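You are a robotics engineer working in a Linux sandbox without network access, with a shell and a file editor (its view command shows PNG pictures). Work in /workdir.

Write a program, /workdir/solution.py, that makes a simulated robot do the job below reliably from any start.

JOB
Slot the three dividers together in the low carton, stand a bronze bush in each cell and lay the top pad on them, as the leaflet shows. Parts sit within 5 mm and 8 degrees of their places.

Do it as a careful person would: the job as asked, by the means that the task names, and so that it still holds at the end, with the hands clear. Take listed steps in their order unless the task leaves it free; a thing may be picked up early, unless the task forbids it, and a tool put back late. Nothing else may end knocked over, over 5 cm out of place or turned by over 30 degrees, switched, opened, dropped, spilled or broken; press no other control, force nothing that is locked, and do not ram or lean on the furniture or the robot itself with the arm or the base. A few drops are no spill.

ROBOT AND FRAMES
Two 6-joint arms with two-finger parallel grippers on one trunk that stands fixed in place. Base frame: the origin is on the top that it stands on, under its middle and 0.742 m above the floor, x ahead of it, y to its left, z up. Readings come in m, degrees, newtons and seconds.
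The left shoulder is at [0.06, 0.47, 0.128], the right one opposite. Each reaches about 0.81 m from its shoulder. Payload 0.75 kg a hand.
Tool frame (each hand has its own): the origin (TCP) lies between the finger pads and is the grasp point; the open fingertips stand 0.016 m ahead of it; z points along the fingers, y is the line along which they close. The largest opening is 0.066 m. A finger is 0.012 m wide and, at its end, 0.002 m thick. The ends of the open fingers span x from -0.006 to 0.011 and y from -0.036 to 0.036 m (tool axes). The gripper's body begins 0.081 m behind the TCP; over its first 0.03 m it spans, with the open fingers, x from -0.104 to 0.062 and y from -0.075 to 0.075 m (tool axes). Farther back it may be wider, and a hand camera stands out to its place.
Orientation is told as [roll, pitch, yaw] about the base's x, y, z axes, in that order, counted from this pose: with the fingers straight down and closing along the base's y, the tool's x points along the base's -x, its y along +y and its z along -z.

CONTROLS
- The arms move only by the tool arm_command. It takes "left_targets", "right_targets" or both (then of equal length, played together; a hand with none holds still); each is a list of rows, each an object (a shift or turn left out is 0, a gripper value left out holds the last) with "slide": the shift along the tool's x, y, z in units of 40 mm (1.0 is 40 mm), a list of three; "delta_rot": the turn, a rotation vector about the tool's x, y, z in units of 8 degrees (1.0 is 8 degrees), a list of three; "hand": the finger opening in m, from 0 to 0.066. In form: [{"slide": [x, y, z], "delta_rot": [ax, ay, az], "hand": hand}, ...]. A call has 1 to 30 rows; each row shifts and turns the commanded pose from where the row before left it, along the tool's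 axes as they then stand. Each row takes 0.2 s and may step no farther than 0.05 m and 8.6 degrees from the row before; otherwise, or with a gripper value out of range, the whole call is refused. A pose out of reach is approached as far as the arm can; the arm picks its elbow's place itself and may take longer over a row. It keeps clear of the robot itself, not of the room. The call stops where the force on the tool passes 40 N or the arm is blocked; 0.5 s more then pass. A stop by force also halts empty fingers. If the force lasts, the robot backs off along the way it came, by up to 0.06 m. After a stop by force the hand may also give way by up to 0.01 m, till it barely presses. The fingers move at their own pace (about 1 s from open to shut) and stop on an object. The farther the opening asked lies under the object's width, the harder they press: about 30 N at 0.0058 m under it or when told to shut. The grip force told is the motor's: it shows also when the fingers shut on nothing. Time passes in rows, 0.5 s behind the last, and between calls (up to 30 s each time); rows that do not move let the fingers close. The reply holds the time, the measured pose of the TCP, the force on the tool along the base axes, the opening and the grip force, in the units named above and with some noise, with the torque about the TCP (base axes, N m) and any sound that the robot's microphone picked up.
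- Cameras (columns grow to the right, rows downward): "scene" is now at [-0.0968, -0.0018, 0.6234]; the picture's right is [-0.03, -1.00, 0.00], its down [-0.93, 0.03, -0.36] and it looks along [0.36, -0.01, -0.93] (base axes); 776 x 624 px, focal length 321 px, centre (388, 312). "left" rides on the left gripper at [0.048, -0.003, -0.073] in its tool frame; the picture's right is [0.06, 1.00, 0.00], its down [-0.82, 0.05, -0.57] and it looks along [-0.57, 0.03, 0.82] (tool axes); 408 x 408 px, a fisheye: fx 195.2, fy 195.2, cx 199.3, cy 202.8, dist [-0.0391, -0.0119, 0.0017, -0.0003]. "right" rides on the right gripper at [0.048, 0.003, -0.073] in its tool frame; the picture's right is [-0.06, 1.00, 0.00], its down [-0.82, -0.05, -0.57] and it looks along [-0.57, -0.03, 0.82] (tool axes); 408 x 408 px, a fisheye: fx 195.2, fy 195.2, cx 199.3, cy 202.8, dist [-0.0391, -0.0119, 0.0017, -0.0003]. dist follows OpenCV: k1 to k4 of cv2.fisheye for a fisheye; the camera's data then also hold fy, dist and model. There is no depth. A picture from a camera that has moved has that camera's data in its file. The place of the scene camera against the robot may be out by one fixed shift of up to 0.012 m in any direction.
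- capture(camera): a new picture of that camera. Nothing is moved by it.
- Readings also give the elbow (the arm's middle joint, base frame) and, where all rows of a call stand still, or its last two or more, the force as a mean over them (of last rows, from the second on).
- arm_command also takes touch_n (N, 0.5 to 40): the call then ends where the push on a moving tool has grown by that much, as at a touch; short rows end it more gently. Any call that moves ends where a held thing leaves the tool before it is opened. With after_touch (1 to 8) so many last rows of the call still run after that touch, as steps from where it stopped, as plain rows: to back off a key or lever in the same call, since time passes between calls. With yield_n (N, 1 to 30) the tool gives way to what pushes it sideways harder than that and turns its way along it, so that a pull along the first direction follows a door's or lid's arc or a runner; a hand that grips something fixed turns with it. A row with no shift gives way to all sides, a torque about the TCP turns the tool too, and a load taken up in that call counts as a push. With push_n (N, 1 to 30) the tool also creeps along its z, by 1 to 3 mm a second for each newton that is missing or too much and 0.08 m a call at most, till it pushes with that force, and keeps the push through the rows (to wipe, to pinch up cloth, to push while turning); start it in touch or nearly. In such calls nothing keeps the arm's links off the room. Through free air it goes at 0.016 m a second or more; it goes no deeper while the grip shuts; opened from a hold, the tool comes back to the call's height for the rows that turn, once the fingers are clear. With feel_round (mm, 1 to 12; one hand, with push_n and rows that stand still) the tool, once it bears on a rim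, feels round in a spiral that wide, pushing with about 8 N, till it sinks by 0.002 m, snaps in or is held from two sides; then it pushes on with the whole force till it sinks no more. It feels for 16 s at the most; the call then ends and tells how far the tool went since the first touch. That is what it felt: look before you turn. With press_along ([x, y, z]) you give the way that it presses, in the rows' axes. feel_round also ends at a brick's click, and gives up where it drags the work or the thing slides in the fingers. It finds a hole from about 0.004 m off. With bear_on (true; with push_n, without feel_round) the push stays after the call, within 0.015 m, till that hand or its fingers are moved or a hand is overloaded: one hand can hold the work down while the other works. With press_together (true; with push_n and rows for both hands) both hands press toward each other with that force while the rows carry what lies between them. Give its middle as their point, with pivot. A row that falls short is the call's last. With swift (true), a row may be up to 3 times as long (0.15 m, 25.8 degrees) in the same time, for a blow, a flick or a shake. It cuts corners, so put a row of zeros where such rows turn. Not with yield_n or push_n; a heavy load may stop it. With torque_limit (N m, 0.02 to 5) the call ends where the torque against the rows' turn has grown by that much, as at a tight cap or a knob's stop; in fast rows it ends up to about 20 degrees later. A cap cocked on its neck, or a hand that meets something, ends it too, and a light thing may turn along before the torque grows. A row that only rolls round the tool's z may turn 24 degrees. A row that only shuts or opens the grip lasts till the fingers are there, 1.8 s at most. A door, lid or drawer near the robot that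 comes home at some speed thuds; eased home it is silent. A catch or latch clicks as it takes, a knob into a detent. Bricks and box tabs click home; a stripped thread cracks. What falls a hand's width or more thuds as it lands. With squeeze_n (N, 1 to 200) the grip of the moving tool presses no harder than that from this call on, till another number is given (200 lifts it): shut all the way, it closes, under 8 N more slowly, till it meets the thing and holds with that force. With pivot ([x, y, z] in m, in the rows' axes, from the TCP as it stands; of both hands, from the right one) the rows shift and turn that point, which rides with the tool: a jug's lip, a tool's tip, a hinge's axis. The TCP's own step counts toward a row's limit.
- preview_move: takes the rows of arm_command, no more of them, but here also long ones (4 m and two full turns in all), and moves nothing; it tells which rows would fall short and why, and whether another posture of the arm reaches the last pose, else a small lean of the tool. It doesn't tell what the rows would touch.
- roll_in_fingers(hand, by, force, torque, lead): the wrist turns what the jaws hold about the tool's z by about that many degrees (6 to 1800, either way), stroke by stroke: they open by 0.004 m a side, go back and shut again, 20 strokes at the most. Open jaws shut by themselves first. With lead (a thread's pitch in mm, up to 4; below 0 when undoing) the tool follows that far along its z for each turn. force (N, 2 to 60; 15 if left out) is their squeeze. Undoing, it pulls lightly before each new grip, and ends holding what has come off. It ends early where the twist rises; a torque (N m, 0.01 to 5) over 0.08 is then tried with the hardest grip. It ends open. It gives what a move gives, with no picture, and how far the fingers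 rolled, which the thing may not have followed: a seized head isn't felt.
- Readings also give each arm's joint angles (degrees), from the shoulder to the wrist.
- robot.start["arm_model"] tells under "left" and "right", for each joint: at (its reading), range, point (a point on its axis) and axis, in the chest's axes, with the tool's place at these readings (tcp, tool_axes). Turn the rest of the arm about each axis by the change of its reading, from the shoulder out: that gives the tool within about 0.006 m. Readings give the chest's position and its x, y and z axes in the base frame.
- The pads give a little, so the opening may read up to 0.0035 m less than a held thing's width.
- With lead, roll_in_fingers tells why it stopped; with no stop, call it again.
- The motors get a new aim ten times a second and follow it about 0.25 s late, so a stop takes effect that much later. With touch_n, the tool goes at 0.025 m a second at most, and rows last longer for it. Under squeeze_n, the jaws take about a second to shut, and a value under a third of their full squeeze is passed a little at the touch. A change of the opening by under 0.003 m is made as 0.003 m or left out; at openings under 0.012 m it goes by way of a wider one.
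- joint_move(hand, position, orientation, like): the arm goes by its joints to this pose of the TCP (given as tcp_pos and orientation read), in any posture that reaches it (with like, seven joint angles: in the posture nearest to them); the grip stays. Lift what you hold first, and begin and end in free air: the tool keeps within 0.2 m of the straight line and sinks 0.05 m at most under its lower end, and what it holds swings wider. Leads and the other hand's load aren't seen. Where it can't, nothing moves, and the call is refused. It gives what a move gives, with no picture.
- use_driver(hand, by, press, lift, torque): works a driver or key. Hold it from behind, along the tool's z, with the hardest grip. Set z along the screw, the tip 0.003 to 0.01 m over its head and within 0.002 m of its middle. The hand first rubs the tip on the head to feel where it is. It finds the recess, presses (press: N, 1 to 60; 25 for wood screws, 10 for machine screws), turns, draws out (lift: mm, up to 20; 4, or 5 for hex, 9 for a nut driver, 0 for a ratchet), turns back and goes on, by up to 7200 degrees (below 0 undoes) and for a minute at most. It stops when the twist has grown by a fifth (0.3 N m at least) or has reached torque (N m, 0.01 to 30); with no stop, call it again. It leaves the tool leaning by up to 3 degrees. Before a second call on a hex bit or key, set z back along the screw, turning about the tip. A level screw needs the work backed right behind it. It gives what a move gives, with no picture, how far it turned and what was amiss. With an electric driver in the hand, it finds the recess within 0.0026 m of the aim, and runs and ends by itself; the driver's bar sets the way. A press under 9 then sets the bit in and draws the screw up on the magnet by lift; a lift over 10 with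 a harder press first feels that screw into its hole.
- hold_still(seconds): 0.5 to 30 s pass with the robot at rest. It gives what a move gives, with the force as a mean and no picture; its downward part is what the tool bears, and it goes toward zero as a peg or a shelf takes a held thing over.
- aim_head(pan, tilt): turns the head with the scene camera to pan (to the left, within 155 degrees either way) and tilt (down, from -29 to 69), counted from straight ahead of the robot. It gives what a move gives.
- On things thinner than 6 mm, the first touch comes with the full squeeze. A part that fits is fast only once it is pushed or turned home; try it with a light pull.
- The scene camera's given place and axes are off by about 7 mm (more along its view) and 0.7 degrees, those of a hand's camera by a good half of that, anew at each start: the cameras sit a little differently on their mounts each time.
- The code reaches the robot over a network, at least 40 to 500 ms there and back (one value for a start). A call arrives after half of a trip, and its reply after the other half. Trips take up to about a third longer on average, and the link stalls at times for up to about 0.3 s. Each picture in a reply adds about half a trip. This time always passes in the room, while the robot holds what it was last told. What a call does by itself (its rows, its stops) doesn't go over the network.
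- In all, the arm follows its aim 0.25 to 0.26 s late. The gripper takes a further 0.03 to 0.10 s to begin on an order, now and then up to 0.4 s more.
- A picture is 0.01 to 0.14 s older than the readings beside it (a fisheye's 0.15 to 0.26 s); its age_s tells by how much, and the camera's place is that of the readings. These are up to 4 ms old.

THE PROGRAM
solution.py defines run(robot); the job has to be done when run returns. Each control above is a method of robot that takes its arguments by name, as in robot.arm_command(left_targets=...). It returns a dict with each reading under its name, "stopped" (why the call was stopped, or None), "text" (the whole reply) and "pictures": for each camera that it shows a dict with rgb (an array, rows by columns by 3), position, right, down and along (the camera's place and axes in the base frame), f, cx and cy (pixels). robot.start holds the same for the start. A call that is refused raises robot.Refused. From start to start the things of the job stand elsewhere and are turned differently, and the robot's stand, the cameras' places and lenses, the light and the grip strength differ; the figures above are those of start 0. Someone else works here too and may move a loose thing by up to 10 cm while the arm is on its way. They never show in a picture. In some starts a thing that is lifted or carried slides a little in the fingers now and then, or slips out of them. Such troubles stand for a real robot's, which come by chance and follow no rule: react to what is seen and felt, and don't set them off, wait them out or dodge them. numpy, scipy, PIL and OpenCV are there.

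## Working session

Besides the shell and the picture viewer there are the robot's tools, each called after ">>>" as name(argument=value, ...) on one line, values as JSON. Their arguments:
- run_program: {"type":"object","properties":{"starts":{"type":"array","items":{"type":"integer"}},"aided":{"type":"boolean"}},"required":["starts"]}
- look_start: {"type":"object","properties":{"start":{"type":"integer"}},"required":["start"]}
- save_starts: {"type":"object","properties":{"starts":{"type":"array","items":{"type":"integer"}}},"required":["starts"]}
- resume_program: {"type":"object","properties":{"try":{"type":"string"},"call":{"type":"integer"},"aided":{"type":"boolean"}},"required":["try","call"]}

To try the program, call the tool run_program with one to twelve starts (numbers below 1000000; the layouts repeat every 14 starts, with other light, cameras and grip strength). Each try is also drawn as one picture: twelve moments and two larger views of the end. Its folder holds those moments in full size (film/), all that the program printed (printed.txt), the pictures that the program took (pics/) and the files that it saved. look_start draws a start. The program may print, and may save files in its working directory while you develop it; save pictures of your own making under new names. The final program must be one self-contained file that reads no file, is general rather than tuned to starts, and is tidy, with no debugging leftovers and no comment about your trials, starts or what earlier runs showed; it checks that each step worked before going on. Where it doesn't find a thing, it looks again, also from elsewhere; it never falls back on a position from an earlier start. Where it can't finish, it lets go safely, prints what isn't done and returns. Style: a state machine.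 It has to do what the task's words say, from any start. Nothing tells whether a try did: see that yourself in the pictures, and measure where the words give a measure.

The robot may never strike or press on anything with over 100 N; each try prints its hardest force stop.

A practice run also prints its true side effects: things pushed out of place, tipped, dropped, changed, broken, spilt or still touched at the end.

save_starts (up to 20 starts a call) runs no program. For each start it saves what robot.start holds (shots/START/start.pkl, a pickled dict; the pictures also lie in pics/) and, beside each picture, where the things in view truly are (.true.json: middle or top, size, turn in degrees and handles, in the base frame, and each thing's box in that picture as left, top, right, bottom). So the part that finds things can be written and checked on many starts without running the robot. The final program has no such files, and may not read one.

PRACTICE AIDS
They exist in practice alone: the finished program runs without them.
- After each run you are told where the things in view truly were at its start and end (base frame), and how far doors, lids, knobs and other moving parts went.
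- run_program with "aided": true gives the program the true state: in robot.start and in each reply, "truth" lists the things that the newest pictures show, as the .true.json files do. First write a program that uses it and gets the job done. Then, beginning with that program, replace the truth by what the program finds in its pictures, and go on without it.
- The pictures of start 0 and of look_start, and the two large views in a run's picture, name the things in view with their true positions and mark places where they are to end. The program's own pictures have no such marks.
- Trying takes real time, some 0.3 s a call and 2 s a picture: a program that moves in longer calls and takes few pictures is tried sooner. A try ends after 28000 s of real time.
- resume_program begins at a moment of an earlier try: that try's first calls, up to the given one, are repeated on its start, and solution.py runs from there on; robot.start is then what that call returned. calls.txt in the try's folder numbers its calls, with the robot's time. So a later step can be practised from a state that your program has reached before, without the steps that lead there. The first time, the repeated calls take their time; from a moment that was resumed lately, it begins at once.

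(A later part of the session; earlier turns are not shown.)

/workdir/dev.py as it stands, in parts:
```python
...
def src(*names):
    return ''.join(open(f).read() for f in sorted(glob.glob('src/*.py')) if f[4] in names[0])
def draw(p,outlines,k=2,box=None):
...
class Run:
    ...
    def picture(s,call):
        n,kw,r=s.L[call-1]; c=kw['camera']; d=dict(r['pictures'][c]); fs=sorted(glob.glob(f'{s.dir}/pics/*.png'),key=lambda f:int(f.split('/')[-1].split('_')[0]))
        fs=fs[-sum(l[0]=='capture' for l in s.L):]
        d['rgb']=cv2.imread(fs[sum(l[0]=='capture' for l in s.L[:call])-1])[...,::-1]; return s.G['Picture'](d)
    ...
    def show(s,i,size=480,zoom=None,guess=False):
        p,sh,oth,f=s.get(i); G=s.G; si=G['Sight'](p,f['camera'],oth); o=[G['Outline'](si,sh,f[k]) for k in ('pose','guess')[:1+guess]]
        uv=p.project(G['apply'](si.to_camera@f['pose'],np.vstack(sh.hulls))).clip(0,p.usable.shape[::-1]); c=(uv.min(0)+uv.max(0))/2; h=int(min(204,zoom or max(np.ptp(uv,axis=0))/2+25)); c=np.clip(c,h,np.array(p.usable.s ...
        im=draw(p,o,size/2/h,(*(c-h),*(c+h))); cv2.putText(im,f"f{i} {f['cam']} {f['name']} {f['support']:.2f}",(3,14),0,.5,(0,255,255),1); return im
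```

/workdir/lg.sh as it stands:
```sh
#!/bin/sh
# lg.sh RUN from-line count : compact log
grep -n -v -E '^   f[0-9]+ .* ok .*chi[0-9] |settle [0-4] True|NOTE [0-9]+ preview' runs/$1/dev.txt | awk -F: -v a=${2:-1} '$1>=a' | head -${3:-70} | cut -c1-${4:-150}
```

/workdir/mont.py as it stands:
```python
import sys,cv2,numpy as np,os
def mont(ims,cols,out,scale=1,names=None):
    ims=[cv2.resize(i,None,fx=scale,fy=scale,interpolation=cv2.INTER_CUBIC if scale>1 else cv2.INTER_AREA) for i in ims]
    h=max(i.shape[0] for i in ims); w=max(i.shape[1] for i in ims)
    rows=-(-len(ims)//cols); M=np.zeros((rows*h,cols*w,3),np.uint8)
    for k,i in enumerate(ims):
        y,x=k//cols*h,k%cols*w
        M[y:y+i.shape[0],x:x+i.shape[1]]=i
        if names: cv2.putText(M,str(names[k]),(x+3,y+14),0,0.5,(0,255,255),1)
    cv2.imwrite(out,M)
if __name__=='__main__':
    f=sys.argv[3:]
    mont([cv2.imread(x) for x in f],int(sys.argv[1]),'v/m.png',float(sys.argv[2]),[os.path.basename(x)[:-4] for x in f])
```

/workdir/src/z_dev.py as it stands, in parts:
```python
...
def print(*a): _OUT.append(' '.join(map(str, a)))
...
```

View /workdir/v/m.png

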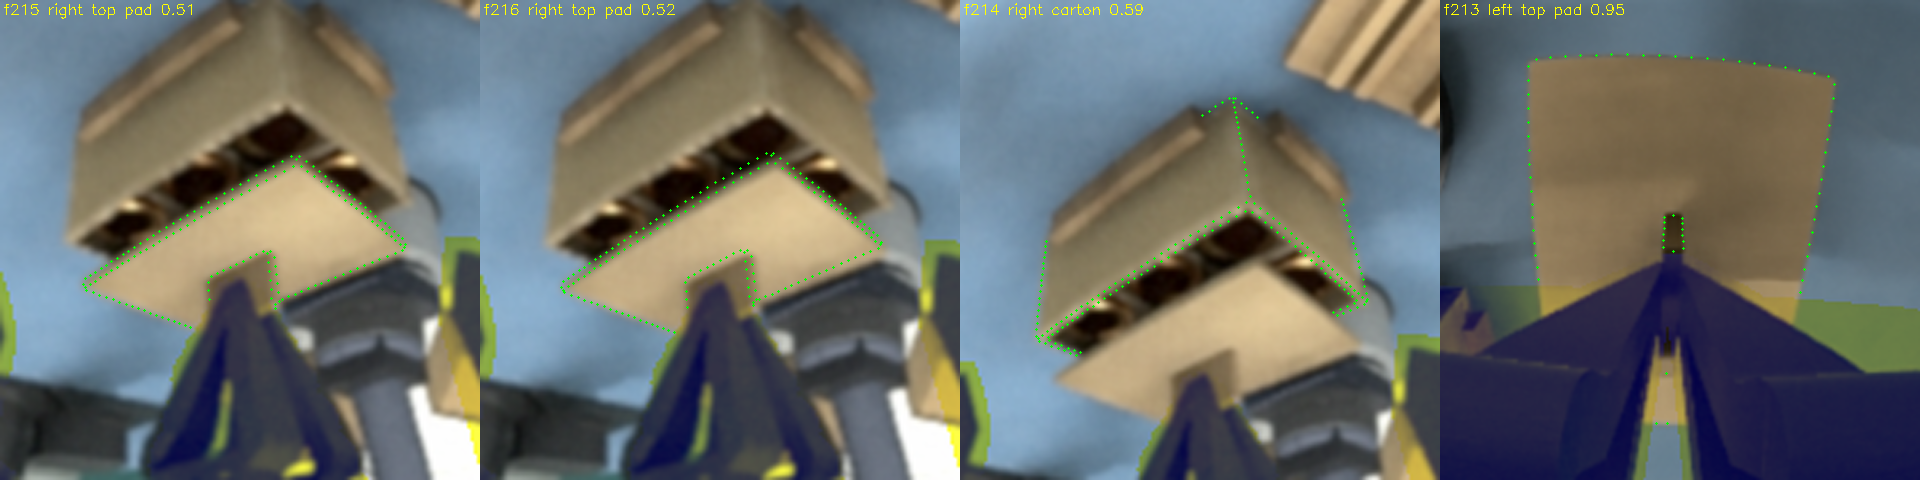

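```bash
cd /workdir && cat sf.py; python3 sf.py 015_start130 85 88 92 109 110 112 full
```

```text
from dev import *
import sys
exec(src('abcdefg'))
a=sys.argv[1:]; full='full' in a; g='g' in a; ims=[]
for x in a:
    if '_' in x: R=Run(x,globals())
    elif x.isdigit(): ims.append(R.show(int(x),zoom=204 if full else None,guess=g))
    elif x[0]=='c': ims.append(draw(R.picture(int(x[1:])),[],1.17))
mont(ims,min(4,len(ims)) if len(ims) not in(5,6,9) else 3,'v/m.png')
```

View /workdir/v/m.png

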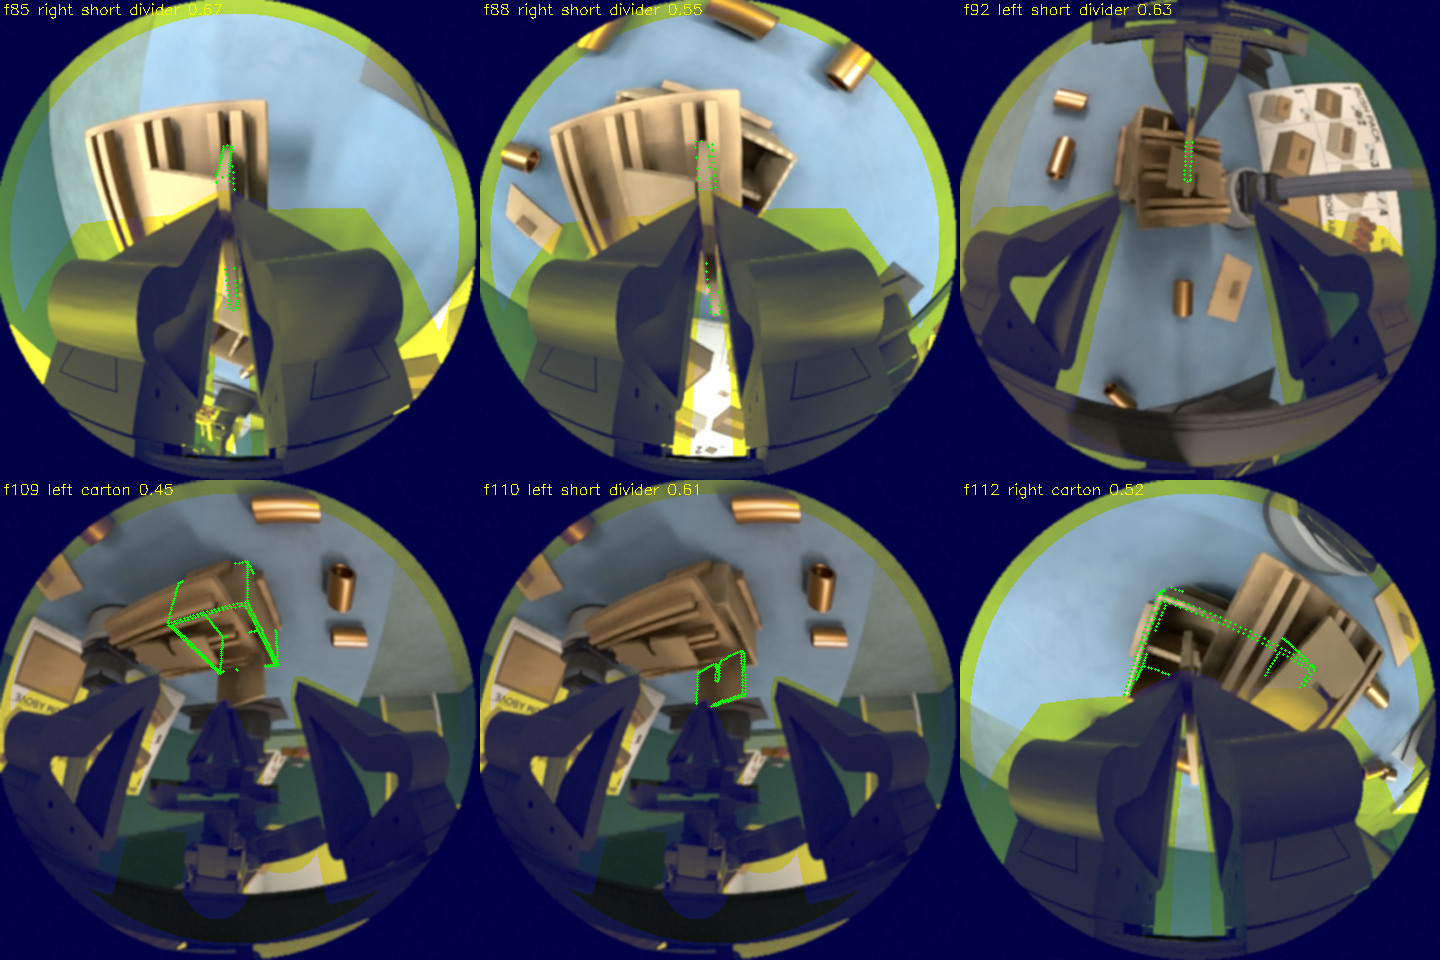

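```bash
cd /workdir && F='lower|grip 0.0 |INJECT|survey|recover|\] (insert|release|check|hunt|choose)'; ./lg.sh 015_start131 30 400 | grep -v -E "$F" | sed -n 14,52p; echo; ./lg.sh 015_start132 30 400 | grep -v -E "$F" | sed -n 8,34p; echo;  ./lg.sh 015_start135 30 400 | grep -v -E "$F" | sed -n 8,60p
```

```text
123:[338s c180] pick right short divider [  19. -272.    4.] [ 98. -31. 139.   1.  73. -19.] 0.0659
132:   grip 0.0027 32.8
133:[356s c192] carry right short divider [  19. -272.   79.] [ 97. -31. 138.   1.  74. -19.] 0.0027
137:Setback: injected slip.
140:   LOST ['short divider']
142:   spot [111.   3.  -8.] ['short divider']
149:   locate LONG_DIVIDER views 6 s0.54 n642 merit 78 [125. -39.  59.] tilt 90
150:   locate SHORT_DIVIDER views 6 s0.77 n455 merit 158 [112. -52.  59.] tilt 90
151:   locate SHORT_DIVIDER views 6 s0.77 n455 merit 158 [112. -52.  59.] tilt 90
152:   locate LONG_DIVIDER views 6 s0.73 n207 merit 68 [119.  -6.  23.] tilt 2
153:   locate SHORT_DIVIDER views 6 s0.77 n197 merit 64 [120.  12.  23.] tilt 178
154:   locate SHORT_DIVIDER views 6 s0.69 n154 merit 44 [115. -16.  26.] tilt 23
156:   hold MAKESHIFT [27.  0. 24.] points [ 0. -1. -0.] closes [ 0.  0. -1.] opening 0.06 from carton
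157:[472s c229] pick right short divider [ 95. -35.  59.] [78. 18. 83.  1. 81. 36.] 0.0655
167:   grip 0.0481 4.5
170:Setback: injected slip.
173:   LOST ['short divider']
175:   spot [117. -86.  -8.] ['short divider']
178:   f98 right carton@table NO s0.51 n163 chi0 -0.3 0.1 0.1 0.1 0.0 0.1
180:   f100 right carton@table NO s0.52 n104 chi0 0.2 0.5 -0.2 0.0 0.0 0.0
182:   locate LONG_DIVIDER views 6 s0.55 n607 merit 76 [126. -39.  59.] tilt 89
183:   locate SHORT_DIVIDER views 6 s0.74 n432 merit 138 [111. -51.  59.] tilt 91
184:   locate SHORT_DIVIDER views 6 s0.74 n432 merit 138 [111. -51.  59.] tilt 91
185:   locate LONG_DIVIDER views 6 s0.81 n144 merit 60 [117.  -5.  23.] tilt 1
186:   locate SHORT_DIVIDER views 6 s0.78 n85 merit 32 [116. -24.  23.] tilt 0
187:   locate SHORT_DIVIDER views 6 s0.74 n94 merit 32 [115. -14.  25.] tilt 25
189:   hold MAKESHIFT [27.  0. 24.] points [ 0.  1. -0.] closes [0. 0. 1.] opening 0.06 from carton
190:[601s c275] pick right short divider [ 96. -33.  59.] [  84.    8.   96.    1.   76. -135.] 0.0659
200:   grip 0.0477 7.6
201:[618s c287] carry right short divider [ 95. -31. 133.] [  84.    9.   95.    1.   77. -134.] 0.0477
202:   f108 right short divider@right ok s0.79 n117 chi25 -1.6 1.0 1.5 0.3 2.0 -0.3
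203:[618s c288] hand_over
204:   f109 right short divider@right NO s0.69 n116 chi1 -0.3 -1.3 -0.2 -0.1 -0.1 1.0
206:   hold MAKESHIFT [29.  0. 10.] points [-1.  0. -0.] closes [0. 1. 0.] opening 0.02 from right
207:[647s c296] pick left short divider [186.  33. 193.] [-44.  -5. 105. -52.  69. 140.] 0.0653
208:   f111 left short divider@right NO s0.64 n24 chi8 -0.0 3.0 0.1 0.0 0.0 -0.5
214:   grip 0.0029 32.7
215:[673s c310] carry left short divider [185.  35. 192.] [-52.   1. 108. -56.  57. 142.] 0.0027
217:[673s c311] hand_over

51:   f29 left divider holder@table NO s0.55 n211 chi3 -0.0 0.6 -0.8 0.5 -0.3 -0.1
53:   f31 left divider holder@table NO s0.55 n212 chi1 -0.1 0.3 -0.5 -0.1 -0.1 0.2
54:   f32 right divider holder@table NO s0.54 n183 chi2 1.0 -0.1 0.4 -0.0 -0.1 -0.0
56:   f34 right divider holder@table NO s0.49 n184 chi1 -0.3 0.7 -0.0 0.3 0.0 0.1
57:   f35 right divider holder@table NO s0.45 n193 chi2 -0.7 0.7 -0.3 0.3 0.1 0.2
58:   locate LONG_DIVIDER views 7 s0.66 n600 merit 147 [ 176. -148.   31.] tilt 61
59:   locate SHORT_DIVIDER views 7 s0.64 n434 merit 90 [ 172. -130.   31.] tilt 119
60:   locate SHORT_DIVIDER views 7 s0.79 n123 merit 46 [ 121. -169.    2.] tilt 100
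62:   hold MAKESHIFT [-38.   0.  41.] points [ 0.  0. -1.] closes [0. 1. 0.] opening 0.02 from divider holder
63:[224s c113] pick right long divider [ 197. -143.   20.] [ 115.   13.  128.  -66.   75. -129.] 0.066
72:   grip 0.003 29.7
73:[237s c124] carry right long divider [ 197. -144.   96.] [ 104.    6.  127.  -71.   70. -141.] 0.003
75:[254s c131] enter right long divider [118. -10.  78.] [ 80.  17.  88.  -3.  76. -30.] 0.003
89:   f52 left long divider@right NO s0.70 n78 chi1 -0.6 -0.0 -0.9 0.1 0.6 0.1
105:   BELIEF long (-0.2 0.7 6.6 y-0 t0)
106:   TRUE long (-1 1 30 y0 t1)
109:   hold usual [-18.   0.  42.] points [ 0.  0. -1.] closes [0. 1. 0.] opening 0.02 from divider holder
110:[308s c173] pick right short divider [ 126. -197.    8.] [ 74. -13. 124.  -3.  70. -29.] 0.066
119:   grip 0.003 29.6
120:[322s c184] carry right short divider [ 126. -195.   83.] [ 74. -13. 124.  -3.  70. -29.] 0.003
122:[332s c189] enter right short divider [117. -30.  78.] [  81.   20.   84.   -3.   77. -126.] 0.003
124:   f72 left short divider@right NO s0.65 n44 chi1 0.7 0.1 -0.8 0.1 0.8 0.1
143:   f85 left short divider@right NO s0.63 n13 chi0 -0.2 -0.0 -0.1 -0.0 0.1 0.0
145:   f87 right carton@table ok s0.67 n152 chi18 -0.6 0.7 0.4 -0.2 0.3 -0.5
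155:   BELIEF long (-0.3 0.2 6.5 y0 t0) short(-19.4 0.0 6.4 y1 t0)
156:   TRUE long (0 0 30 y1 t0) short(-19 0 30 y1 t0)
159:Setback: the short divider cannot be taken as it lies.

60:[220s c117] pick left long divider [130.  -9.  32.] [ -54.   32.   88.  -69.   71. -116.] 0.0659
69:   grip 0.0029 32.7
70:[233s c128] carry left long divider [130.  -8. 107.] [ -57.   22.   99.  -71.   67. -116.] 0.0029
72:[249s c135] enter left long divider [132.  12.  76.] [-85.  16.  89.   2.  71. -16.] 0.0029
101:   BELIEF long (-0.6 1.4 6.6 y1 t0)
102:   TRUE long (-1 2 30 y1 t0)
105:   hold usual [-18.   0.  42.] points [ 0.  0. -1.] closes [0. 1. 0.] opening 0.02 from divider holder
106:[306s c180] pick right short divider [  29. -279.    5.] [101. -32. 139.   0.  72.   6.] 0.0655
115:   grip 0.0029 32.9
116:[320s c191] carry right short divider [  30. -281.   81.] [101. -32. 138.   0.  74.   6.] 0.0029
118:[336s c197] enter right short divider [130. -11.  76.] [  81.   23.   77.   -1.   79. -127.] 0.0029
122:   f73 right short divider@right NO s0.66 n34 chi2 -0.3 0.0 -0.3 -0.1 -0.6 0.1
128:   f78 right short divider@right NO s0.63 n35 chi1 -0.1 0.1 0.0 0.0 -0.3 0.1
140:   f85 left short divider@right NO s0.46 n13 chi0 0.5 0.0 0.0 0.0 -0.4 -0.0
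152:   BELIEF long (-0.7 0.1 6.8 y1 t0) short(-19.7 0.1 6.4 y0 t0)
153:   TRUE long (0 1 30 y1 t0) short(-19 0 30 y0 t0)
156:   hold usual [-18.   0.  42.] points [ 0.  0. -1.] closes [0. 1. 0.] opening 0.02 from divider holder
157:[394s c241] pick right short divider [  69. -278.    6.] [ 89. -32. 139.   0.  73.  -7.] 0.0655
166:   grip 0.0029 32.9
169:Setback: injected slip.
172:   LOST ['short divider']
174:   spot [  70. -277.   -7.] ['short divider']
179:   locate SHORT_DIVIDER views 4 s0.40 n206 merit -4 [  71. -264.   12.] tilt 81
180:   spot [132.  10.  -7.] ['short divider']
187:   locate SHORT_DIVIDER views 6 s0.52 n172 merit 18 [118.  34.  14.] tilt 88
189:Setback: the short divider is nowhere to be found.
192:   LOST ['short divider']
194:   spot [  70. -277.   -7.] ['short divider']
199:   locate SHORT_DIVIDER views 4 s0.43 n155 merit 4 [  53. -281.   24.] tilt 5
200:   spot [132.  10.  -7.] ['short divider']
207:   locate SHORT_DIVIDER views 6 s0.52 n171 merit 17 [117.  34.  15.] tilt 86
209:Setback: the short divider is nowhere to be found.
210:[655s c369] give_up
211:Not done, still to be packed: short divider, bush, bush, bush, bush, bush, bush, top pad.
212:cpu 73
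```

```bash
cd /workdir && F='lower|grip 0.0 |INJECT|survey|recover|\] (insert|release|check|hunt|choose)| f[0-9]+ '; ./lg.sh 015_start131 217 400 | grep -v -E "$F" | head -22; python3 - <<'EOF'
from dev import *
exec(src('abcdefg'))
ims=[]
for run,a,b in (('015_start131',196,228),('015_start132',80,112),('015_start135',256,282)):
    R=Run(run,globals()); cs=[c for c in range(a,b) if R.L[c-1][0]=='capture' and R.L[c-1][1]['camera']!='scene'][-5:]; print(cs)
    r=[draw(R.picture(c),[],1.8,(110,20,290,200)) for c in cs]; ims+=r+[r[0]*0]*(5-len(r))
mont(ims,5,'v/m.png')
EOF
```

```text
217:[673s c311] hand_over
219:   hold usual [-18.   0.  42.] points [ 0.  0. -1.] closes [0. 1. 0.] opening 0.02 from left
220:[697s c319] pick right short divider [285. -22. 145.] [ 31.  10.  96.  54.  77. -60.] 0.0657
226:   grip 0.0027 33.1
227:[726s c333] carry right short divider [285. -22. 144.] [ 39.  14.  99.  58.  67. -62.] 0.0027
229:[726s c334] hand_over
231:   hold MAKESHIFT [29.  0. 10.] points [-1.  0. -0.] closes [0. 1. 0.] opening 0.02 from right
232:[738s c340] pick left short divider [289.  44. 147.] [ -33.   11.   93.  -52.   76. -122.] 0.0659
238:   grip 0.0027 32.6
239:[764s c355] carry left short divider [288.  45. 147.] [ -41.   15.   96.  -56.   65. -119.] 0.0027
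241:[764s c356] hand_over
243:   hold usual [-18.   0.  42.] points [ 0.  0. -1.] closes [0. 1. 0.] opening 0.02 from left
244:[775s c362] pick right short divider [284. -22. 145.] [ 31.  10.  96.  54.  77. -60.] 0.0659
250:   grip 0.0027 33.1
251:[801s c376] carry right short divider [283. -22. 145.] [ 39.  14.  99.  58.  67. -62.] 0.0027
253:[801s c377] hand_over
255:   hold MAKESHIFT [29.  0. 10.] points [-1.  0. -0.] closes [0. 1. 0.] opening 0.02 from right
256:[814s c383] pick left short divider [288.  44. 147.] [ -33.   11.   94.  -53.   75. -121.] 0.0659
262:   grip 0.0027 33.3
263:[838s c397] carry left short divider [288.  45. 146.] [ -41.   15.   96.  -56.   65. -119.] 0.0027
265:[838s c398] hand_over
267:   hold usual [-18.   0.  42.] points [ 0.  0. -1.] closes [0. 1. 0.] opening 0.02 from left
[211, 214, 219, 222, 225]
[94, 99, 102, 105, 108]
[266, 272, 275, 279]
```

View /workdir/v/m.png

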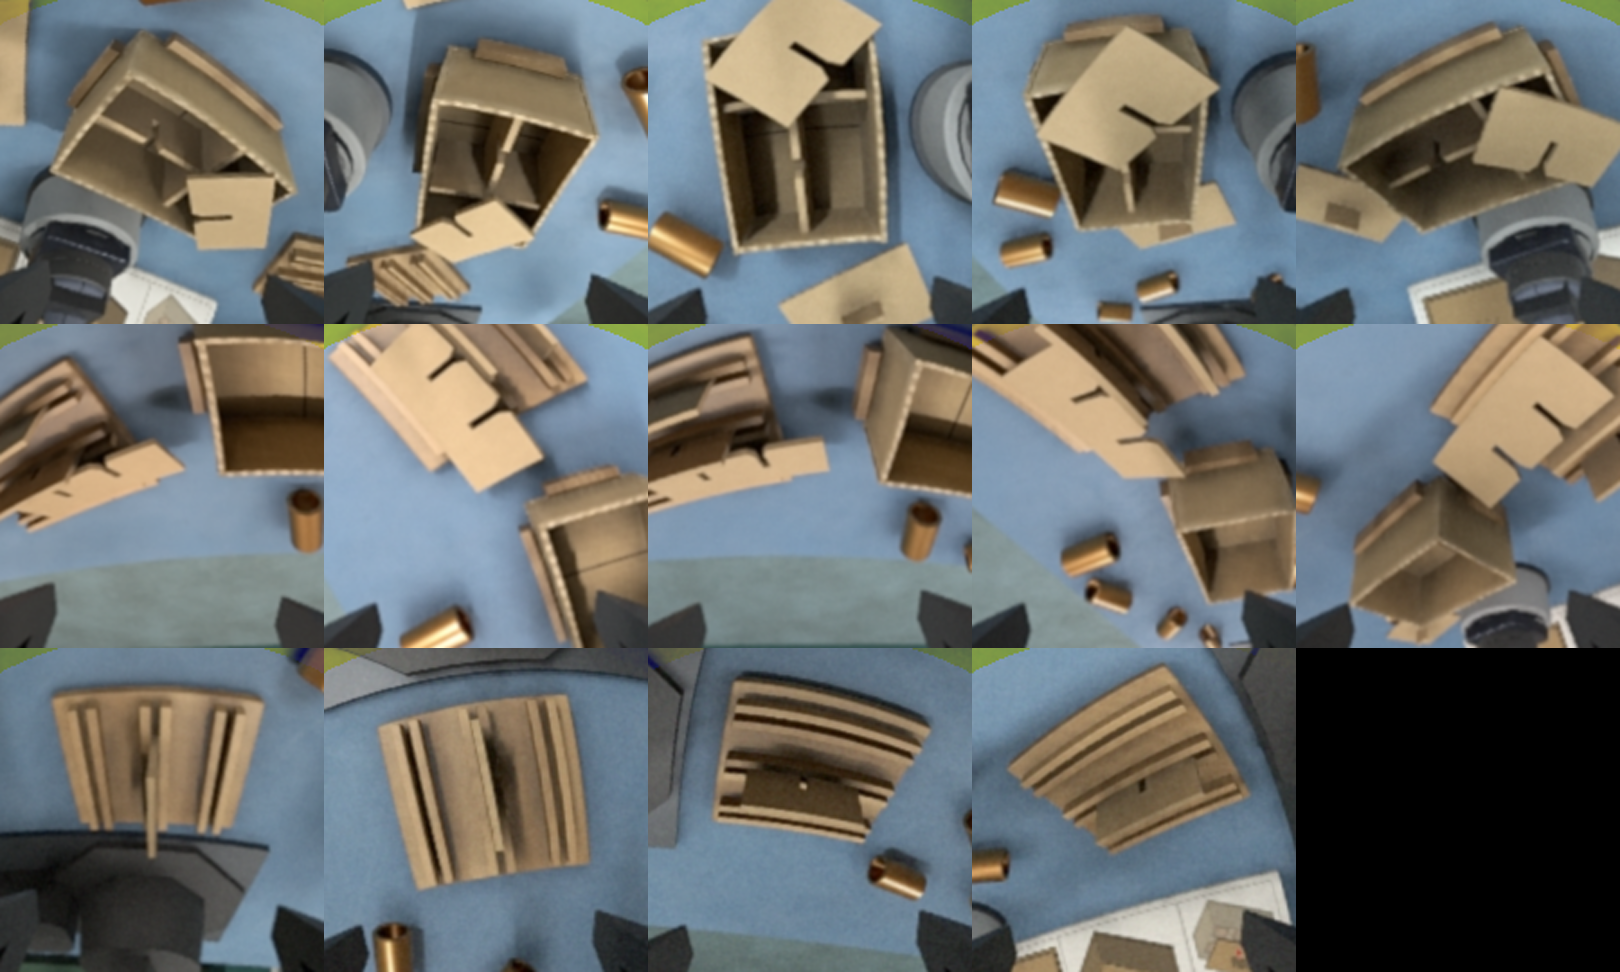

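```bash
cd /workdir && sed -n 158,172p runs/015_start129/dev.txt | cut -c1-140; sed -n 174,180p runs/015_start135/dev.txt; python3 - <<'EOF'
from dev import *
exec(src('abcdefg'))
R=Run('015_start129',globals()); cs=[c for c in range(236,272) if R.L[c-1][0]=='capture' and R.L[c-1][1]['camera']!='scene']; print(cs)
ims=[draw(R.picture(c),[],2,(110,20,290,200)) for c in cs[:6]]+[cv2.resize(R.show(k),(360,360)) for k in (88,90,92,93)]
mont(ims,5,'v/m.png')
print([t for t in R.L[cs[2]-1][2]['truth'] if 'div' in t['name']])
EOF
```

```text
   locate SHORT_DIVIDER views 6 s0.75 n246 merit 86 [138.  46.  26.] tilt 22
[473s c256] choose
   hold MAKESHIFT [-18.   0.  41.] points [ 0.  0. -1.] closes [0. 1. 0.] opening 0.011 from carton
[490s c259] pick left short divider [138.  55.   4.] [-81.  39.  54.   4. 104. 104.] 0.0659
   f87 left carton@table ok s0.81 n187 chi2 -0.1 1.0 0.0 0.3 0.2 0.0
   f88 left short divider@carton ok s0.96 n33 chi0 0.0 -0.1 -0.1 0.1 0.1 -0.1
   f89 left carton@table ok s0.78 n192 chi2 0.3 0.4 0.2 0.1 0.1 -0.1
   f90 left short divider@carton ok s0.96 n39 chi0 0.0 0.1 -0.2 -0.0 -0.0 -0.0
   settle 1 True [ 0.4 -0.3 -0.5] 0.2
   f91 left carton@table ok s0.67 n140 chi4 0.4 0.4 0.5 0.1 0.1 -0.0
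   f92 left short divider@carton ok s0.91 n42 chi9 -0.0 0.7 -0.5 -0.3 -0.2 0.1
   settle 1 True [ 0.3  0.2 -0.2] 0.2
   grip 0.0059 33.2
[504s c270] carry left short divider [137.  52.  77.] [-81.  32.  65.   3. 100. 104.] 0.0029
   f93 left short divider@left ok s0.86 n34 chi1 1.5 0.2 1.2 0.1 -0.8 -0.0
   spot [  70. -277.   -7.] ['short divider']
   f101 left divider holder@table ok s0.82 n282 chi1 -0.2 0.7 1.1 -0.0 0.2 -0.1
   f102 right divider holder@table ok s0.86 n315 chi1 -0.1 -0.1 0.5 0.1 0.0 0.0
   f103 right divider holder@table ok s0.78 n332 chi2 -0.4 -0.1 -0.3 -0.3 0.1 -0.0
   f104 right divider holder@table ok s0.82 n326 chi3 -0.0 -0.0 -0.4 0.3 -0.2 0.2
   locate SHORT_DIVIDER views 4 s0.40 n206 merit -4 [  71. -264.   12.] tilt 81
   spot [132.  10.  -7.] ['short divider']
[237, 240, 243, 248, 251, 254, 260, 262, 266, 271]
[{'name': 'long divider', 'centre': [0.14, 0.057, 0.023], 'size': [0.109, 0.004, 0.048], 'yaw': 87.0, 'tilt': 0, 'foot_top_z': [-0.001, 0.047]}, {'name': 'short divider', 'centre': [0.139, 0.039, 0.023], 'size': [0.071, 0.004, 0.048], 'yaw': -3.0, 'tilt': 1, 'foot_top_z': [-0.001, 0.047]}, {'name': 'short divider', 'centre': [0.144, -0.209, 0.007], 'size': [0.071, 0.004, 0.048], 'yaw': 78.0, 'tilt': 121, 'foot_top_z': [-0.007, 0.021]}, {'name': 'divider holder', 'centre': [0.213, -0.217, 0.005], 'size': [0.12, 0.12, 0.024], 'yaw': 78.0, 'tilt': 0, 'foot_top_z': [-0.007, 0.017]}]
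```

View /workdir/v/m.png

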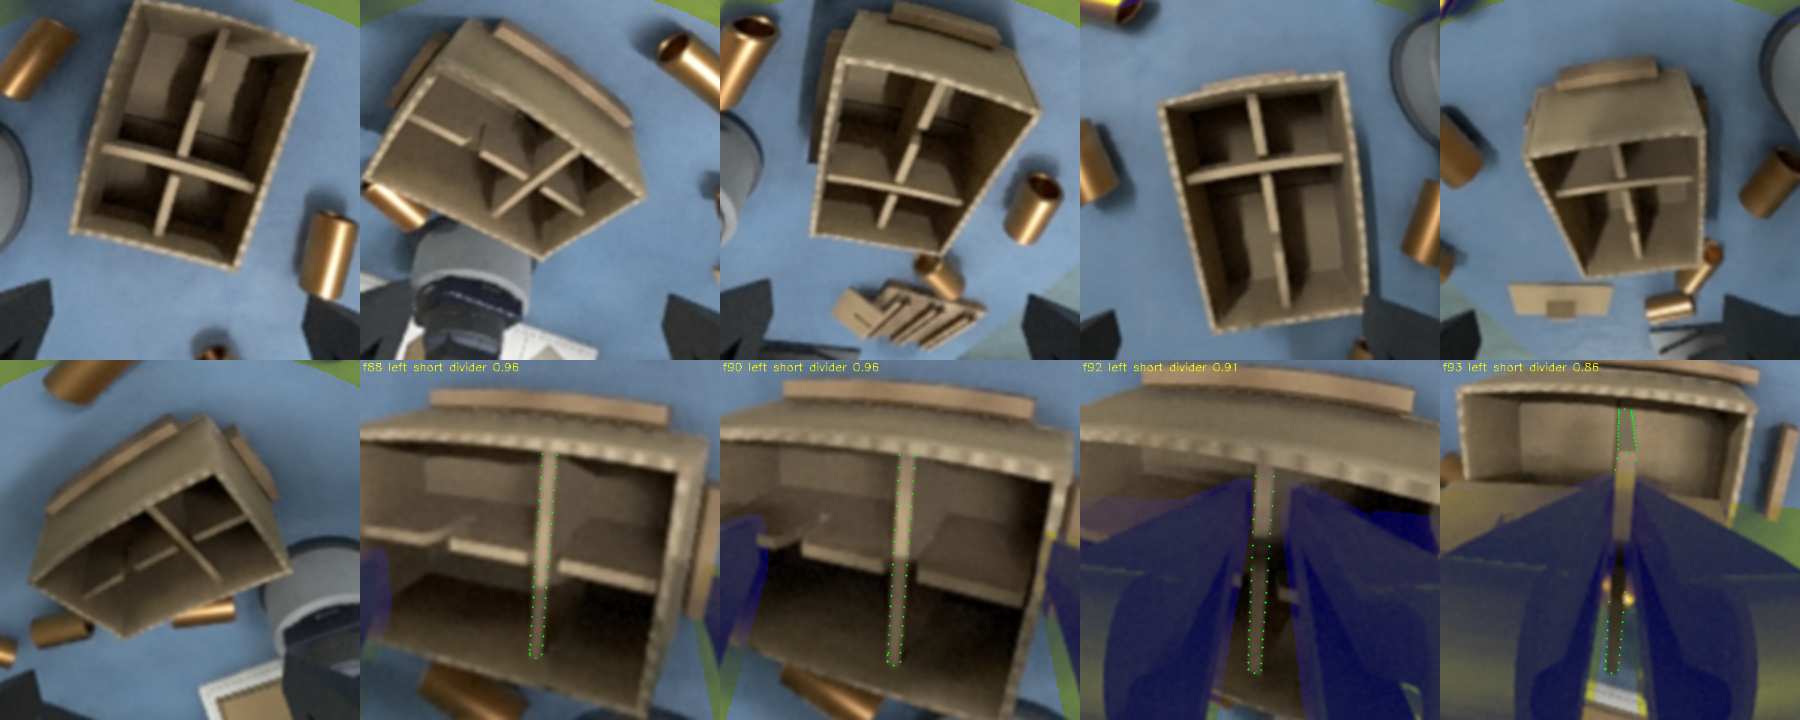

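```bash
cd /workdir && cat src/e_fit.py | sed -n 1,150p; cat dev.py | sed -n 40,75p
```

```text
# --------------------------------------------------------------------------
# Fitting shapes to pictures
# --------------------------------------------------------------------------

# One finger in the tool's frame, its y counted from its pad.
FINGER_OUTLINE = np.array([[18.0, 22.5, -30], [9.2, 0.72, 16.55], [9.2, 0, 16.55],
                           [-0.8, -0.05, 16.55], [-25.0, 6.63, -50]]) * MM
FINGER_HULLS = [np.r_[FINGER_OUTLINE, np.array([[18, 4, -30], [-30, 8, -64]]) * MM],
                block_corners(np.array([[-28, 6, -72], [27, 29, -33]]) * MM)]


def finger(points, width, sign):
    return (points + Y * width / 2) * (1, sign, 1)


def hide_fingers(picture, mount, width):
    hidden = np.zeros_like(picture.usable)
    for sign in (-1, 1):
        for hull in FINGER_HULLS:
            points = np.r_[hull, [(a + b) / 2 for a, b in itertools.combinations(hull, 2)]]
            uv = picture.project(apply(inv(mount), finger(points, width, sign)))
            cv2.fillConvexPoly(hidden, cv2.convexHull(np.rint(uv).astype(np.int32)), 1)
    picture.usable[cv2.dilate(hidden, np.ones((7, 7), np.uint8)) > 0] = 0


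def hide_balls(picture, spheres):
    for sphere in spheres[unit(spheres[:, :3])[:, 2] > 0.3]:
        radius = picture.focal[0] * sphere[3] / (sphere[2] if picture.dist is None else norm(sphere[:3]))
        cv2.circle(picture.usable, np.rint(picture.project(sphere[:3])).astype(int).tolist(), int(radius) + 2, 0, -1)


def in_line(a, b):
    """Whether things at these two places in a camera's frame may overlap in its picture."""
    return norm(unit(a) - unit(b)) < 0.09 / norm(a) + 0.09 / norm(b)


def locate_camera_on_hand(mount, shots):
    """The camera's true pose on the tool, from pictures of the fingers: [(picture, opening)]."""
    def outline(width):
        points, tangents = [], []
        for sign in (1, -1):
            corners = finger(FINGER_OUTLINE, width, sign)
            for k, spots in ((0, np.linspace(0.2, 0.93, 14)), (2, np.linspace(0.25, 0.75, 5)),
                             (3, np.linspace(0.04, 0.95, 22))):
                edge = corners[k + 1] - corners[k]
                points.append(corners[k] + spots[:, None] * edge)
                tangents.append(np.tile(unit(edge) * sign, (len(spots), 1)))
        return apply(inv(mount), np.vstack(points)), np.vstack(tangents) @ mount[:3, :3]

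    shifts = np.array(list(itertools.product(np.arange(-12, 12.1, 1.2), repeat=3))) * MM
    score = 0
    for picture, width in shots:
        points, tangents = outline(width)
        normals = picture.across(points, tangents)[1]
        uv = picture.project(points[None] - shifts[:, None])
        grey = np.log(picture.rgb.mean(-1) + 5)
        for k in (1.5, 3):
            step = picture.sample(uv + k * normals, grey) - picture.sample(uv - k * normals, grey)
            score = score + np.clip(step, -0.6, 0.6).sum(1)
    first = mount = mount @ pose(shifts[np.argmax(score)])
    prior = weights_for(4 * MM, 0.2 * DEG)
    for reach, blur in ((6, 2.5), (4, 1.5), (3, 0.8), (3, 0.6)):
        H, g, trusts = prior.copy(), prior @ offset(mount, first), []
        for picture, width in shots:
            points, tangents = outline(width)
            uv, normals = picture.across(points, tangents)
            seen = picture.profiles(uv, normals, reach)
            dark, light = seen.behind.mean(-1), seen.ahead.mean(-1)
            steps = seen.steps(seen.change.sum(-1), np.clip(5 * (light - dark) / (light + dark + 10), 0, 1) ** 2)
            miss, trust = assign(*steps, np.zeros(len(uv)), blur)
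            slope = picture.slope(points, normals)
            J = -np.c_[slope, np.cross(points, slope)] / EDGE_NOISE
            H, g = H + (J.T * trust) @ J, g + (J.T * trust) @ miss / EDGE_NOISE
            trusts.append(trust.mean())
        mount = nudge(mount, np.linalg.solve(H, g))
    return mount, min(trusts)


EDGE_NOISE = 0.9


def weights_for(shift, turn):
    """The information matrix of a pose whose shifts and turns are uncertain by so much."""
    return np.diag(1 / np.r_[np.ones(3) * shift, np.ones(3) * turn] ** 2)


def carried_over(T):
    """The matrix that turns a nudge of a frame into the nudge of a body at pose T in it."""
    R = T[:3, :3].T
    return np.block([[R, R @ np.cross(np.eye(3), T[:3, 3]).T], [np.zeros((3, 3)), R]])


class Sight:
    """A picture, the pose of its camera, and the bodies [(shape, pose)] that are known to be there."""

    def __init__(self, picture, camera, bodies):
        self.picture, self.eye, self.to_camera = picture, camera[:3, 3], inv(camera)
        self.bodies = [(shape, self.to_camera @ T) for shape, T in bodies]


class Outline:
    """The edges of a shape at pose T that show in a sight, and what they should look like."""

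    def __init__(self, sight, shape, T):
        self.sight, picture, up, T = sight, sight.picture, sight.to_camera[:3, 2], sight.to_camera @ T
        things = [(shape, T)] + [(body, U) for body, U in sight.bodies if in_line(T[:3, 3], U[:3, 3])]
        points, tangents = shape.outline(inv(T)[:3, 3])
        P, tangents = apply(T, points), tangents @ T[:3, :3].T
        uv, normals = picture.across(P, tangents)
        distance = np.linalg.norm(P, axis=1)
        spacing = np.linalg.norm(picture.project(P + 3.5 * MM * tangents) - uv, axis=1)
        keep = picture.shows(uv) & (cast(things, unit(P))[0] > distance - 0.7 * MM) & (spacing > 0.6)
        r0, r1 = picture.rays(uv - 1.2 * normals), picture.rays(uv + 1.2 * normals)
        (d0, n0, w0), (d1, n1, w1) = cast(things, r0), cast(things, r1)
        keep &= ~(((w0 > 0) & (d0 < distance - 8 * MM)) | ((w1 > 0) & (d1 < distance - 8 * MM)))
        keep &= (np.abs(d0 - d1) > 3 * MM) | ((n0 * n1).sum(1) < 0.9)
        crease = np.maximum(d0, d1) < distance + 2 * MM
        crease &= ((n1 - n0) * (r1 * d1[:, None] - r0 * d0[:, None])).sum(1) < 0
        # Of two edges that fall together in the picture, only the nearer one counts.
        kept = np.flatnonzero(keep)
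        apart, n = uv[kept, None] - uv[None, kept], normals[kept]
        beside = (np.abs(n @ n.T) > 0.95) & (np.abs((apart * n[None]).sum(-1)) < 2.2)
        beside &= np.abs(apart[..., 0] * n[:, 1] - apart[..., 1] * n[:, 0]) < 0.6 * spacing[kept]
        keep[kept[(beside & (distance[kept, None] > distance[kept] + 8 * MM)).any(1)]] = False
        self.points, self.uv, self.normals = points[keep], uv[keep], normals[keep]
        self.crease = crease[keep]
        self.share = np.minimum(1.5, spacing[keep] / 5) * np.where(self.crease, 0.3, 1)
        self.warmer = ((w1 >= 0).astype(float) - (w0 >= 0))[keep]
        self.brighter = ((n1 @ up > 0.7).astype(float) - (n0 @ up > 0.7))[keep] * (self.warmer == 0)

    def steps(self, reach, creases):
        """The steps in the picture that each point may belong to: offsets and weights."""
        seen = self.sight.picture.profiles(self.uv, self.normals, reach)
        warmer, brighter = self.warmer[:, None], self.brighter[:, None]
        behind, ahead = is_warm(seen.behind), is_warm(seen.ahead)
        rim = np.clip((warmth(seen.ahead) - warmth(seen.behind)) * warmer / 0.15, 0, 1)
        rim *= np.maximum(np.where(warmer > 0, ahead, behind), 0.3)
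        light = np.sign(seen.change[:, 1:-1].sum(-1)) * brighter
        inner = np.where(warmer != 0, 0.15, 0.6 + 0.35 * light) * np.minimum(behind, ahead)
        inner += 0.1 * (warmer == 0) * np.maximum(behind, ahead)
        offsets, weights = map(np.hstack, zip(seen.steps(-1.6 * warmer * blueness(seen.change), rim),
                                              seen.steps(np.linalg.norm(seen.change, axis=-1), inner)))
        return offsets, weights * (creases | ~self.crease[:, None])

    def pull(self, T, steps, blur):
        """For the shape at pose T: the information in the steps, their pull on it, and each point's trust."""
        picture, T = self.sight.picture, self.sight.to_camera @ T
        P = apply(T, self.points)
        miss, trust = assign(*steps, ((picture.project(P) - self.uv) * self.normals).sum(1), blur)
            Q=np.linalg.qr(J)[0]; D=D-Q@(Q.T@D); m=m-Q@(Q.T@m)
        rows.append((D,m))
    D=np.vstack([r[0] for r in rows]);m=np.concatenate([r[1] for r in rows]);H=D.T@D+np.eye(80)*.5
    for k in fix: H[keys[k],keys[k]]+=1e8
    x=np.linalg.solve(H,D.T@m);sg=np.sqrt(np.diag(np.linalg.inv(H)))
    print('rms',m.std(),'; '.join(f"{'xyz'[k[0]]}{k[1]}->{k[1]+x[i]:.2f}({sg[i]:.2f})" for k,i in sorted(keys.items())))
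class Run:
    def __init__(s,run,G):
        s.dir=glob.glob(f'runs/{run}')[0]; s.G=G; s.F=pickle.load(open(s.dir+'/fits.pkl','rb')); s.start,s.L=load(run)
    def picture(s,call):
        n,kw,r=s.L[call-1]; c=kw['camera']; d=dict(r['pictures'][c]); fs=sorted(glob.glob(f'{s.dir}/pics/*.png'),key=lambda f:int(f.split('/')[-1].split('_')[0]))
        fs=fs[-sum(l[0]=='capture' for l in s.L):]
        d['rgb']=cv2.imread(fs[sum(l[0]=='capture' for l in s.L[:call])-1])[...,::-1]; return s.G['Picture'](d)
    def get(s,i):
        f=s.F[i]; G=s.G; p=s.picture(f['call']); p.usable=cv2.imdecode(f['usable'],0)
        return p,G['Group']([(G[n],T) for n,T in f['shape']]),[(G[n],T) for n,T in f['others']],f
    def show(s,i,size=480,zoom=None,guess=False):
        p,sh,oth,f=s.get(i); G=s.G; si=G['Sight'](p,f['camera'],oth); o=[G['Outline'](si,sh,f[k]) for k in ('pose','guess')[:1+guess]]
        uv=p.project(G['apply'](si.to_camera@f['pose'],np.vstack(sh.hulls))).clip(0,p.usable.shape[::-1]); c=(uv.min(0)+uv.max(0))/2; h=int(min(204,zoom or max(np.ptp(uv,axis=0))/2+25)); c=np.clip(c,h,np.array(p.usable.shape[::-1])-h).astype(int)
        im=draw(p,o,size/2/h,(*(c-h),*(c+h))); cv2.putText(im,f"f{i} {f['cam']} {f['name']} {f['support']:.2f}",(3,14),0,.5,(0,255,255),1); return im
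```

```bash
cd /workdir; sed -n 150,220p src/e_fit.py; cat t30.py; grep -n "def assign" -A14 src/c_pic.py
```

```text
        miss, trust = assign(*steps, ((picture.project(P) - self.uv) * self.normals).sum(1), blur)
        slope = picture.slope(P, self.normals) @ T[:3, :3]
        J = np.c_[slope, np.cross(self.points, slope)]
        weighted = J.T * trust * self.share / max(EDGE_NOISE, blur) ** 2
        return weighted @ J, weighted @ miss, trust


class Fit:
    """A shape's pose, what the pictures tell of it, what part of its edges they show, and of how many."""

    def __init__(self, T, information, support, count):
        self.pose, self.information, self.support, self.count = T, information, support, count


ROUGH_ROUNDS, FINE_ROUNDS = ((7, 2.5), (4, 1.4), (3, 0.8)), ((3, 0.7), (3, 0.6))


def refine(sights, shape, T, guess, prior, rounds):
    """Draws the shape's edges on to those in the pictures, held toward the guess by the prior."""
    for reach, blur in rounds:
        outlines = [outline for outline in (Outline(sight, shape, T) for sight in sights) if len(outline.uv) > 4]
        if not outlines:
            return Fit(T, np.zeros((6, 6)), 0.0, 0.0)
        steps = [outline.steps(reach, creases=blur <= 1) for outline in outlines]
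        for _ in range(4):
            H, g, trusts = zip(*(outline.pull(T, found, blur) for outline, found in zip(outlines, steps)))
            T = nudge(T, np.linalg.solve(sum(H) + prior, sum(g) + prior @ offset(T, guess)))
    share = np.concatenate([outline.share for outline in outlines])
    return Fit(T, sum(H), float(np.concatenate(trusts) @ share / share.sum()) / 0.8, share.sum())


def likely_poses(sight, shape, guess, spread, count):
    """A few distinct poses about the guess whose outlines lie well on the picture."""
    picture, outline = sight.picture, Outline(sight, shape, guess)
    if len(outline.uv) < 5:
        return []
    pick = slice(None, None, max(1, len(outline.uv) // 110))
    points, normals, share = outline.points[pick], outline.normals[pick], outline.share[pick]
    warmer, brighter = outline.warmer[pick], outline.brighter[pick]
    draws = np.random.default_rng(0).normal(size=(3000, 6))
    nudges = 1.2 * draws @ np.linalg.cholesky(spread).T
    moved = nudges[:, None, :3] + points @ Rotation.from_rotvec(-nudges[:, 3:]).as_matrix()
    uv = picture.project(apply(sight.to_camera @ guess, moved))
    if np.std(uv, axis=0).mean() < 1.2:
        return []
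    maps = cv2.GaussianBlur(np.dstack([is_warm(picture.rgb), np.log(picture.rgb.mean(-1) + 30)]), (0, 0), 1.2)
    behind, ahead = picture.sample(uv - 2.5 * normals, maps), picture.sample(uv + 2.5 * normals, maps)
    light = np.clip((ahead[..., 1] - behind[..., 1]) / 0.25, -1, 1)
    inner = (0.3 * np.abs(light) + 0.25 * light * brighter + 0.2) * np.minimum(behind[..., 0], ahead[..., 0])
    merit = np.where(warmer != 0, (ahead[..., 0] - behind[..., 0]) * warmer, inner)
    score = np.where(picture.shows(uv), merit, 0.15) @ share / share.sum() - 0.003 * (draws ** 2).sum(1)
    chosen = []
    for k in np.argsort(-score)[:80]:
        if len(chosen) < count and all(np.abs(uv[k] - uv[j]).mean() > 1.5 for j in chosen):
            chosen.append(k)
    return [nudge(guess, nudges[k]) for k in chosen]


def fit_shape(sight, shape, guess, spread):
    """The best fit of a shape about a guess with the covariance spread."""
    prior = np.linalg.inv(spread)

    def merit(fit):
        d = offset(guess, fit.pose)
        return (fit.support - 0.3) * fit.count / (usual + 1) - 0.003 * d @ prior @ d

    fits = [refine([sight], shape, T, guess, prior, ROUGH_ROUNDS)
            for T in [guess] + likely_poses(sight, shape, guess, spread, 5)]
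    usual = np.median([fit.count for fit in fits])
    return refine([sight], shape, max(fits, key=merit).pose, guess, prior, FINE_ROUNDS)
from hd import *
import sys,time,multiprocessing as mp
cv2.setNumThreads(1)
C=cases(); NEG=1
def one(k):
    run,i,h=C[k]; U=unknown(h)
    if not U: return None
    S,B=sights(run,h); t=min(U,key=lambda t:norm(t['centre']-h['last'][:3,3])); shape=globals()[h['shape']]
    spot=np.r_[np.array(t['centre'][:2])+np.random.default_rng(k).normal(0,.012,2),h['table'][2,3]]
    for s in S: s.bodies=[(b,T) for b,T in s.bodies if norm(apply(inv(s.to_camera),T[:3,3])-spot)<.25]
    for s in S: s.bodies.append((LEAFLET,s.to_camera@h['leaflet']))
    t0=time.process_time(); f,cl=Clues(S,spot).locate(shape,h['last']); c=apply(f.pose,middle(shape)); t=min(U,key=lambda t:norm(t['centre']-c))
    txt=f"{k} {h['name'][:5]} s{f.support:.2f} n{f.count:.0f} c{cl:.2f} d{((c-t['centre'])/MM).round()} tilt {math.acos(f.pose[2,2])/DEG:.0f}/{t['tilt']} {time.process_time()-t0:.1f}s"
    O=[Outline(s,shape,f.pose) for s in S]; j=int(np.argmax([o.share.sum() for o in O])); im=crop(S[j],c,[O[j]],230); cv2.putText(im,f'{k} {f.support:.2f}',(3,14),0,.5,(0,255,255),1)
    if i==0 and NEG:
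        for s in S: s.bodies.append((shape,s.to_camera@f.pose))
        K=Clues(S,spot)
        for sh in (LONG_DIVIDER,SHORT_DIVIDER,BUSH,PAD):
            g,cl=K.locate(sh,h['last']); txt+=f" | s{g.support:.2f} n{g.count:.0f} c{cl:.2f}"
    return txt,im,(k,f.pose)
if __name__=='__main__':
    ks=[int(a) for a in sys.argv[1:]] or range(len(C))
    with mp.Pool(2) as p: R=[r for r in p.map(one,ks,1) if r]
    if len(sys.argv)==1: pickle.dump(dict(r[2] for r in R),open('poses.pkl','wb'))
    print('\n'.join(r[0] for r in R)); mont([r[1] for r in R],8,'v/m.png')
113:def assign(offsets, weights, moved, blur):
114-    """For edge points that have moved so far: the way left to their steps, and the trust in it."""
115-    miss = offsets - moved[:, None]
116-    w = weights * np.exp(-0.5 * (miss / blur) ** 2)
117-    total = w.sum(1)
118-    return (w * miss).sum(1) / (total + 1e-9), total / (total + 0.25)
119-
```

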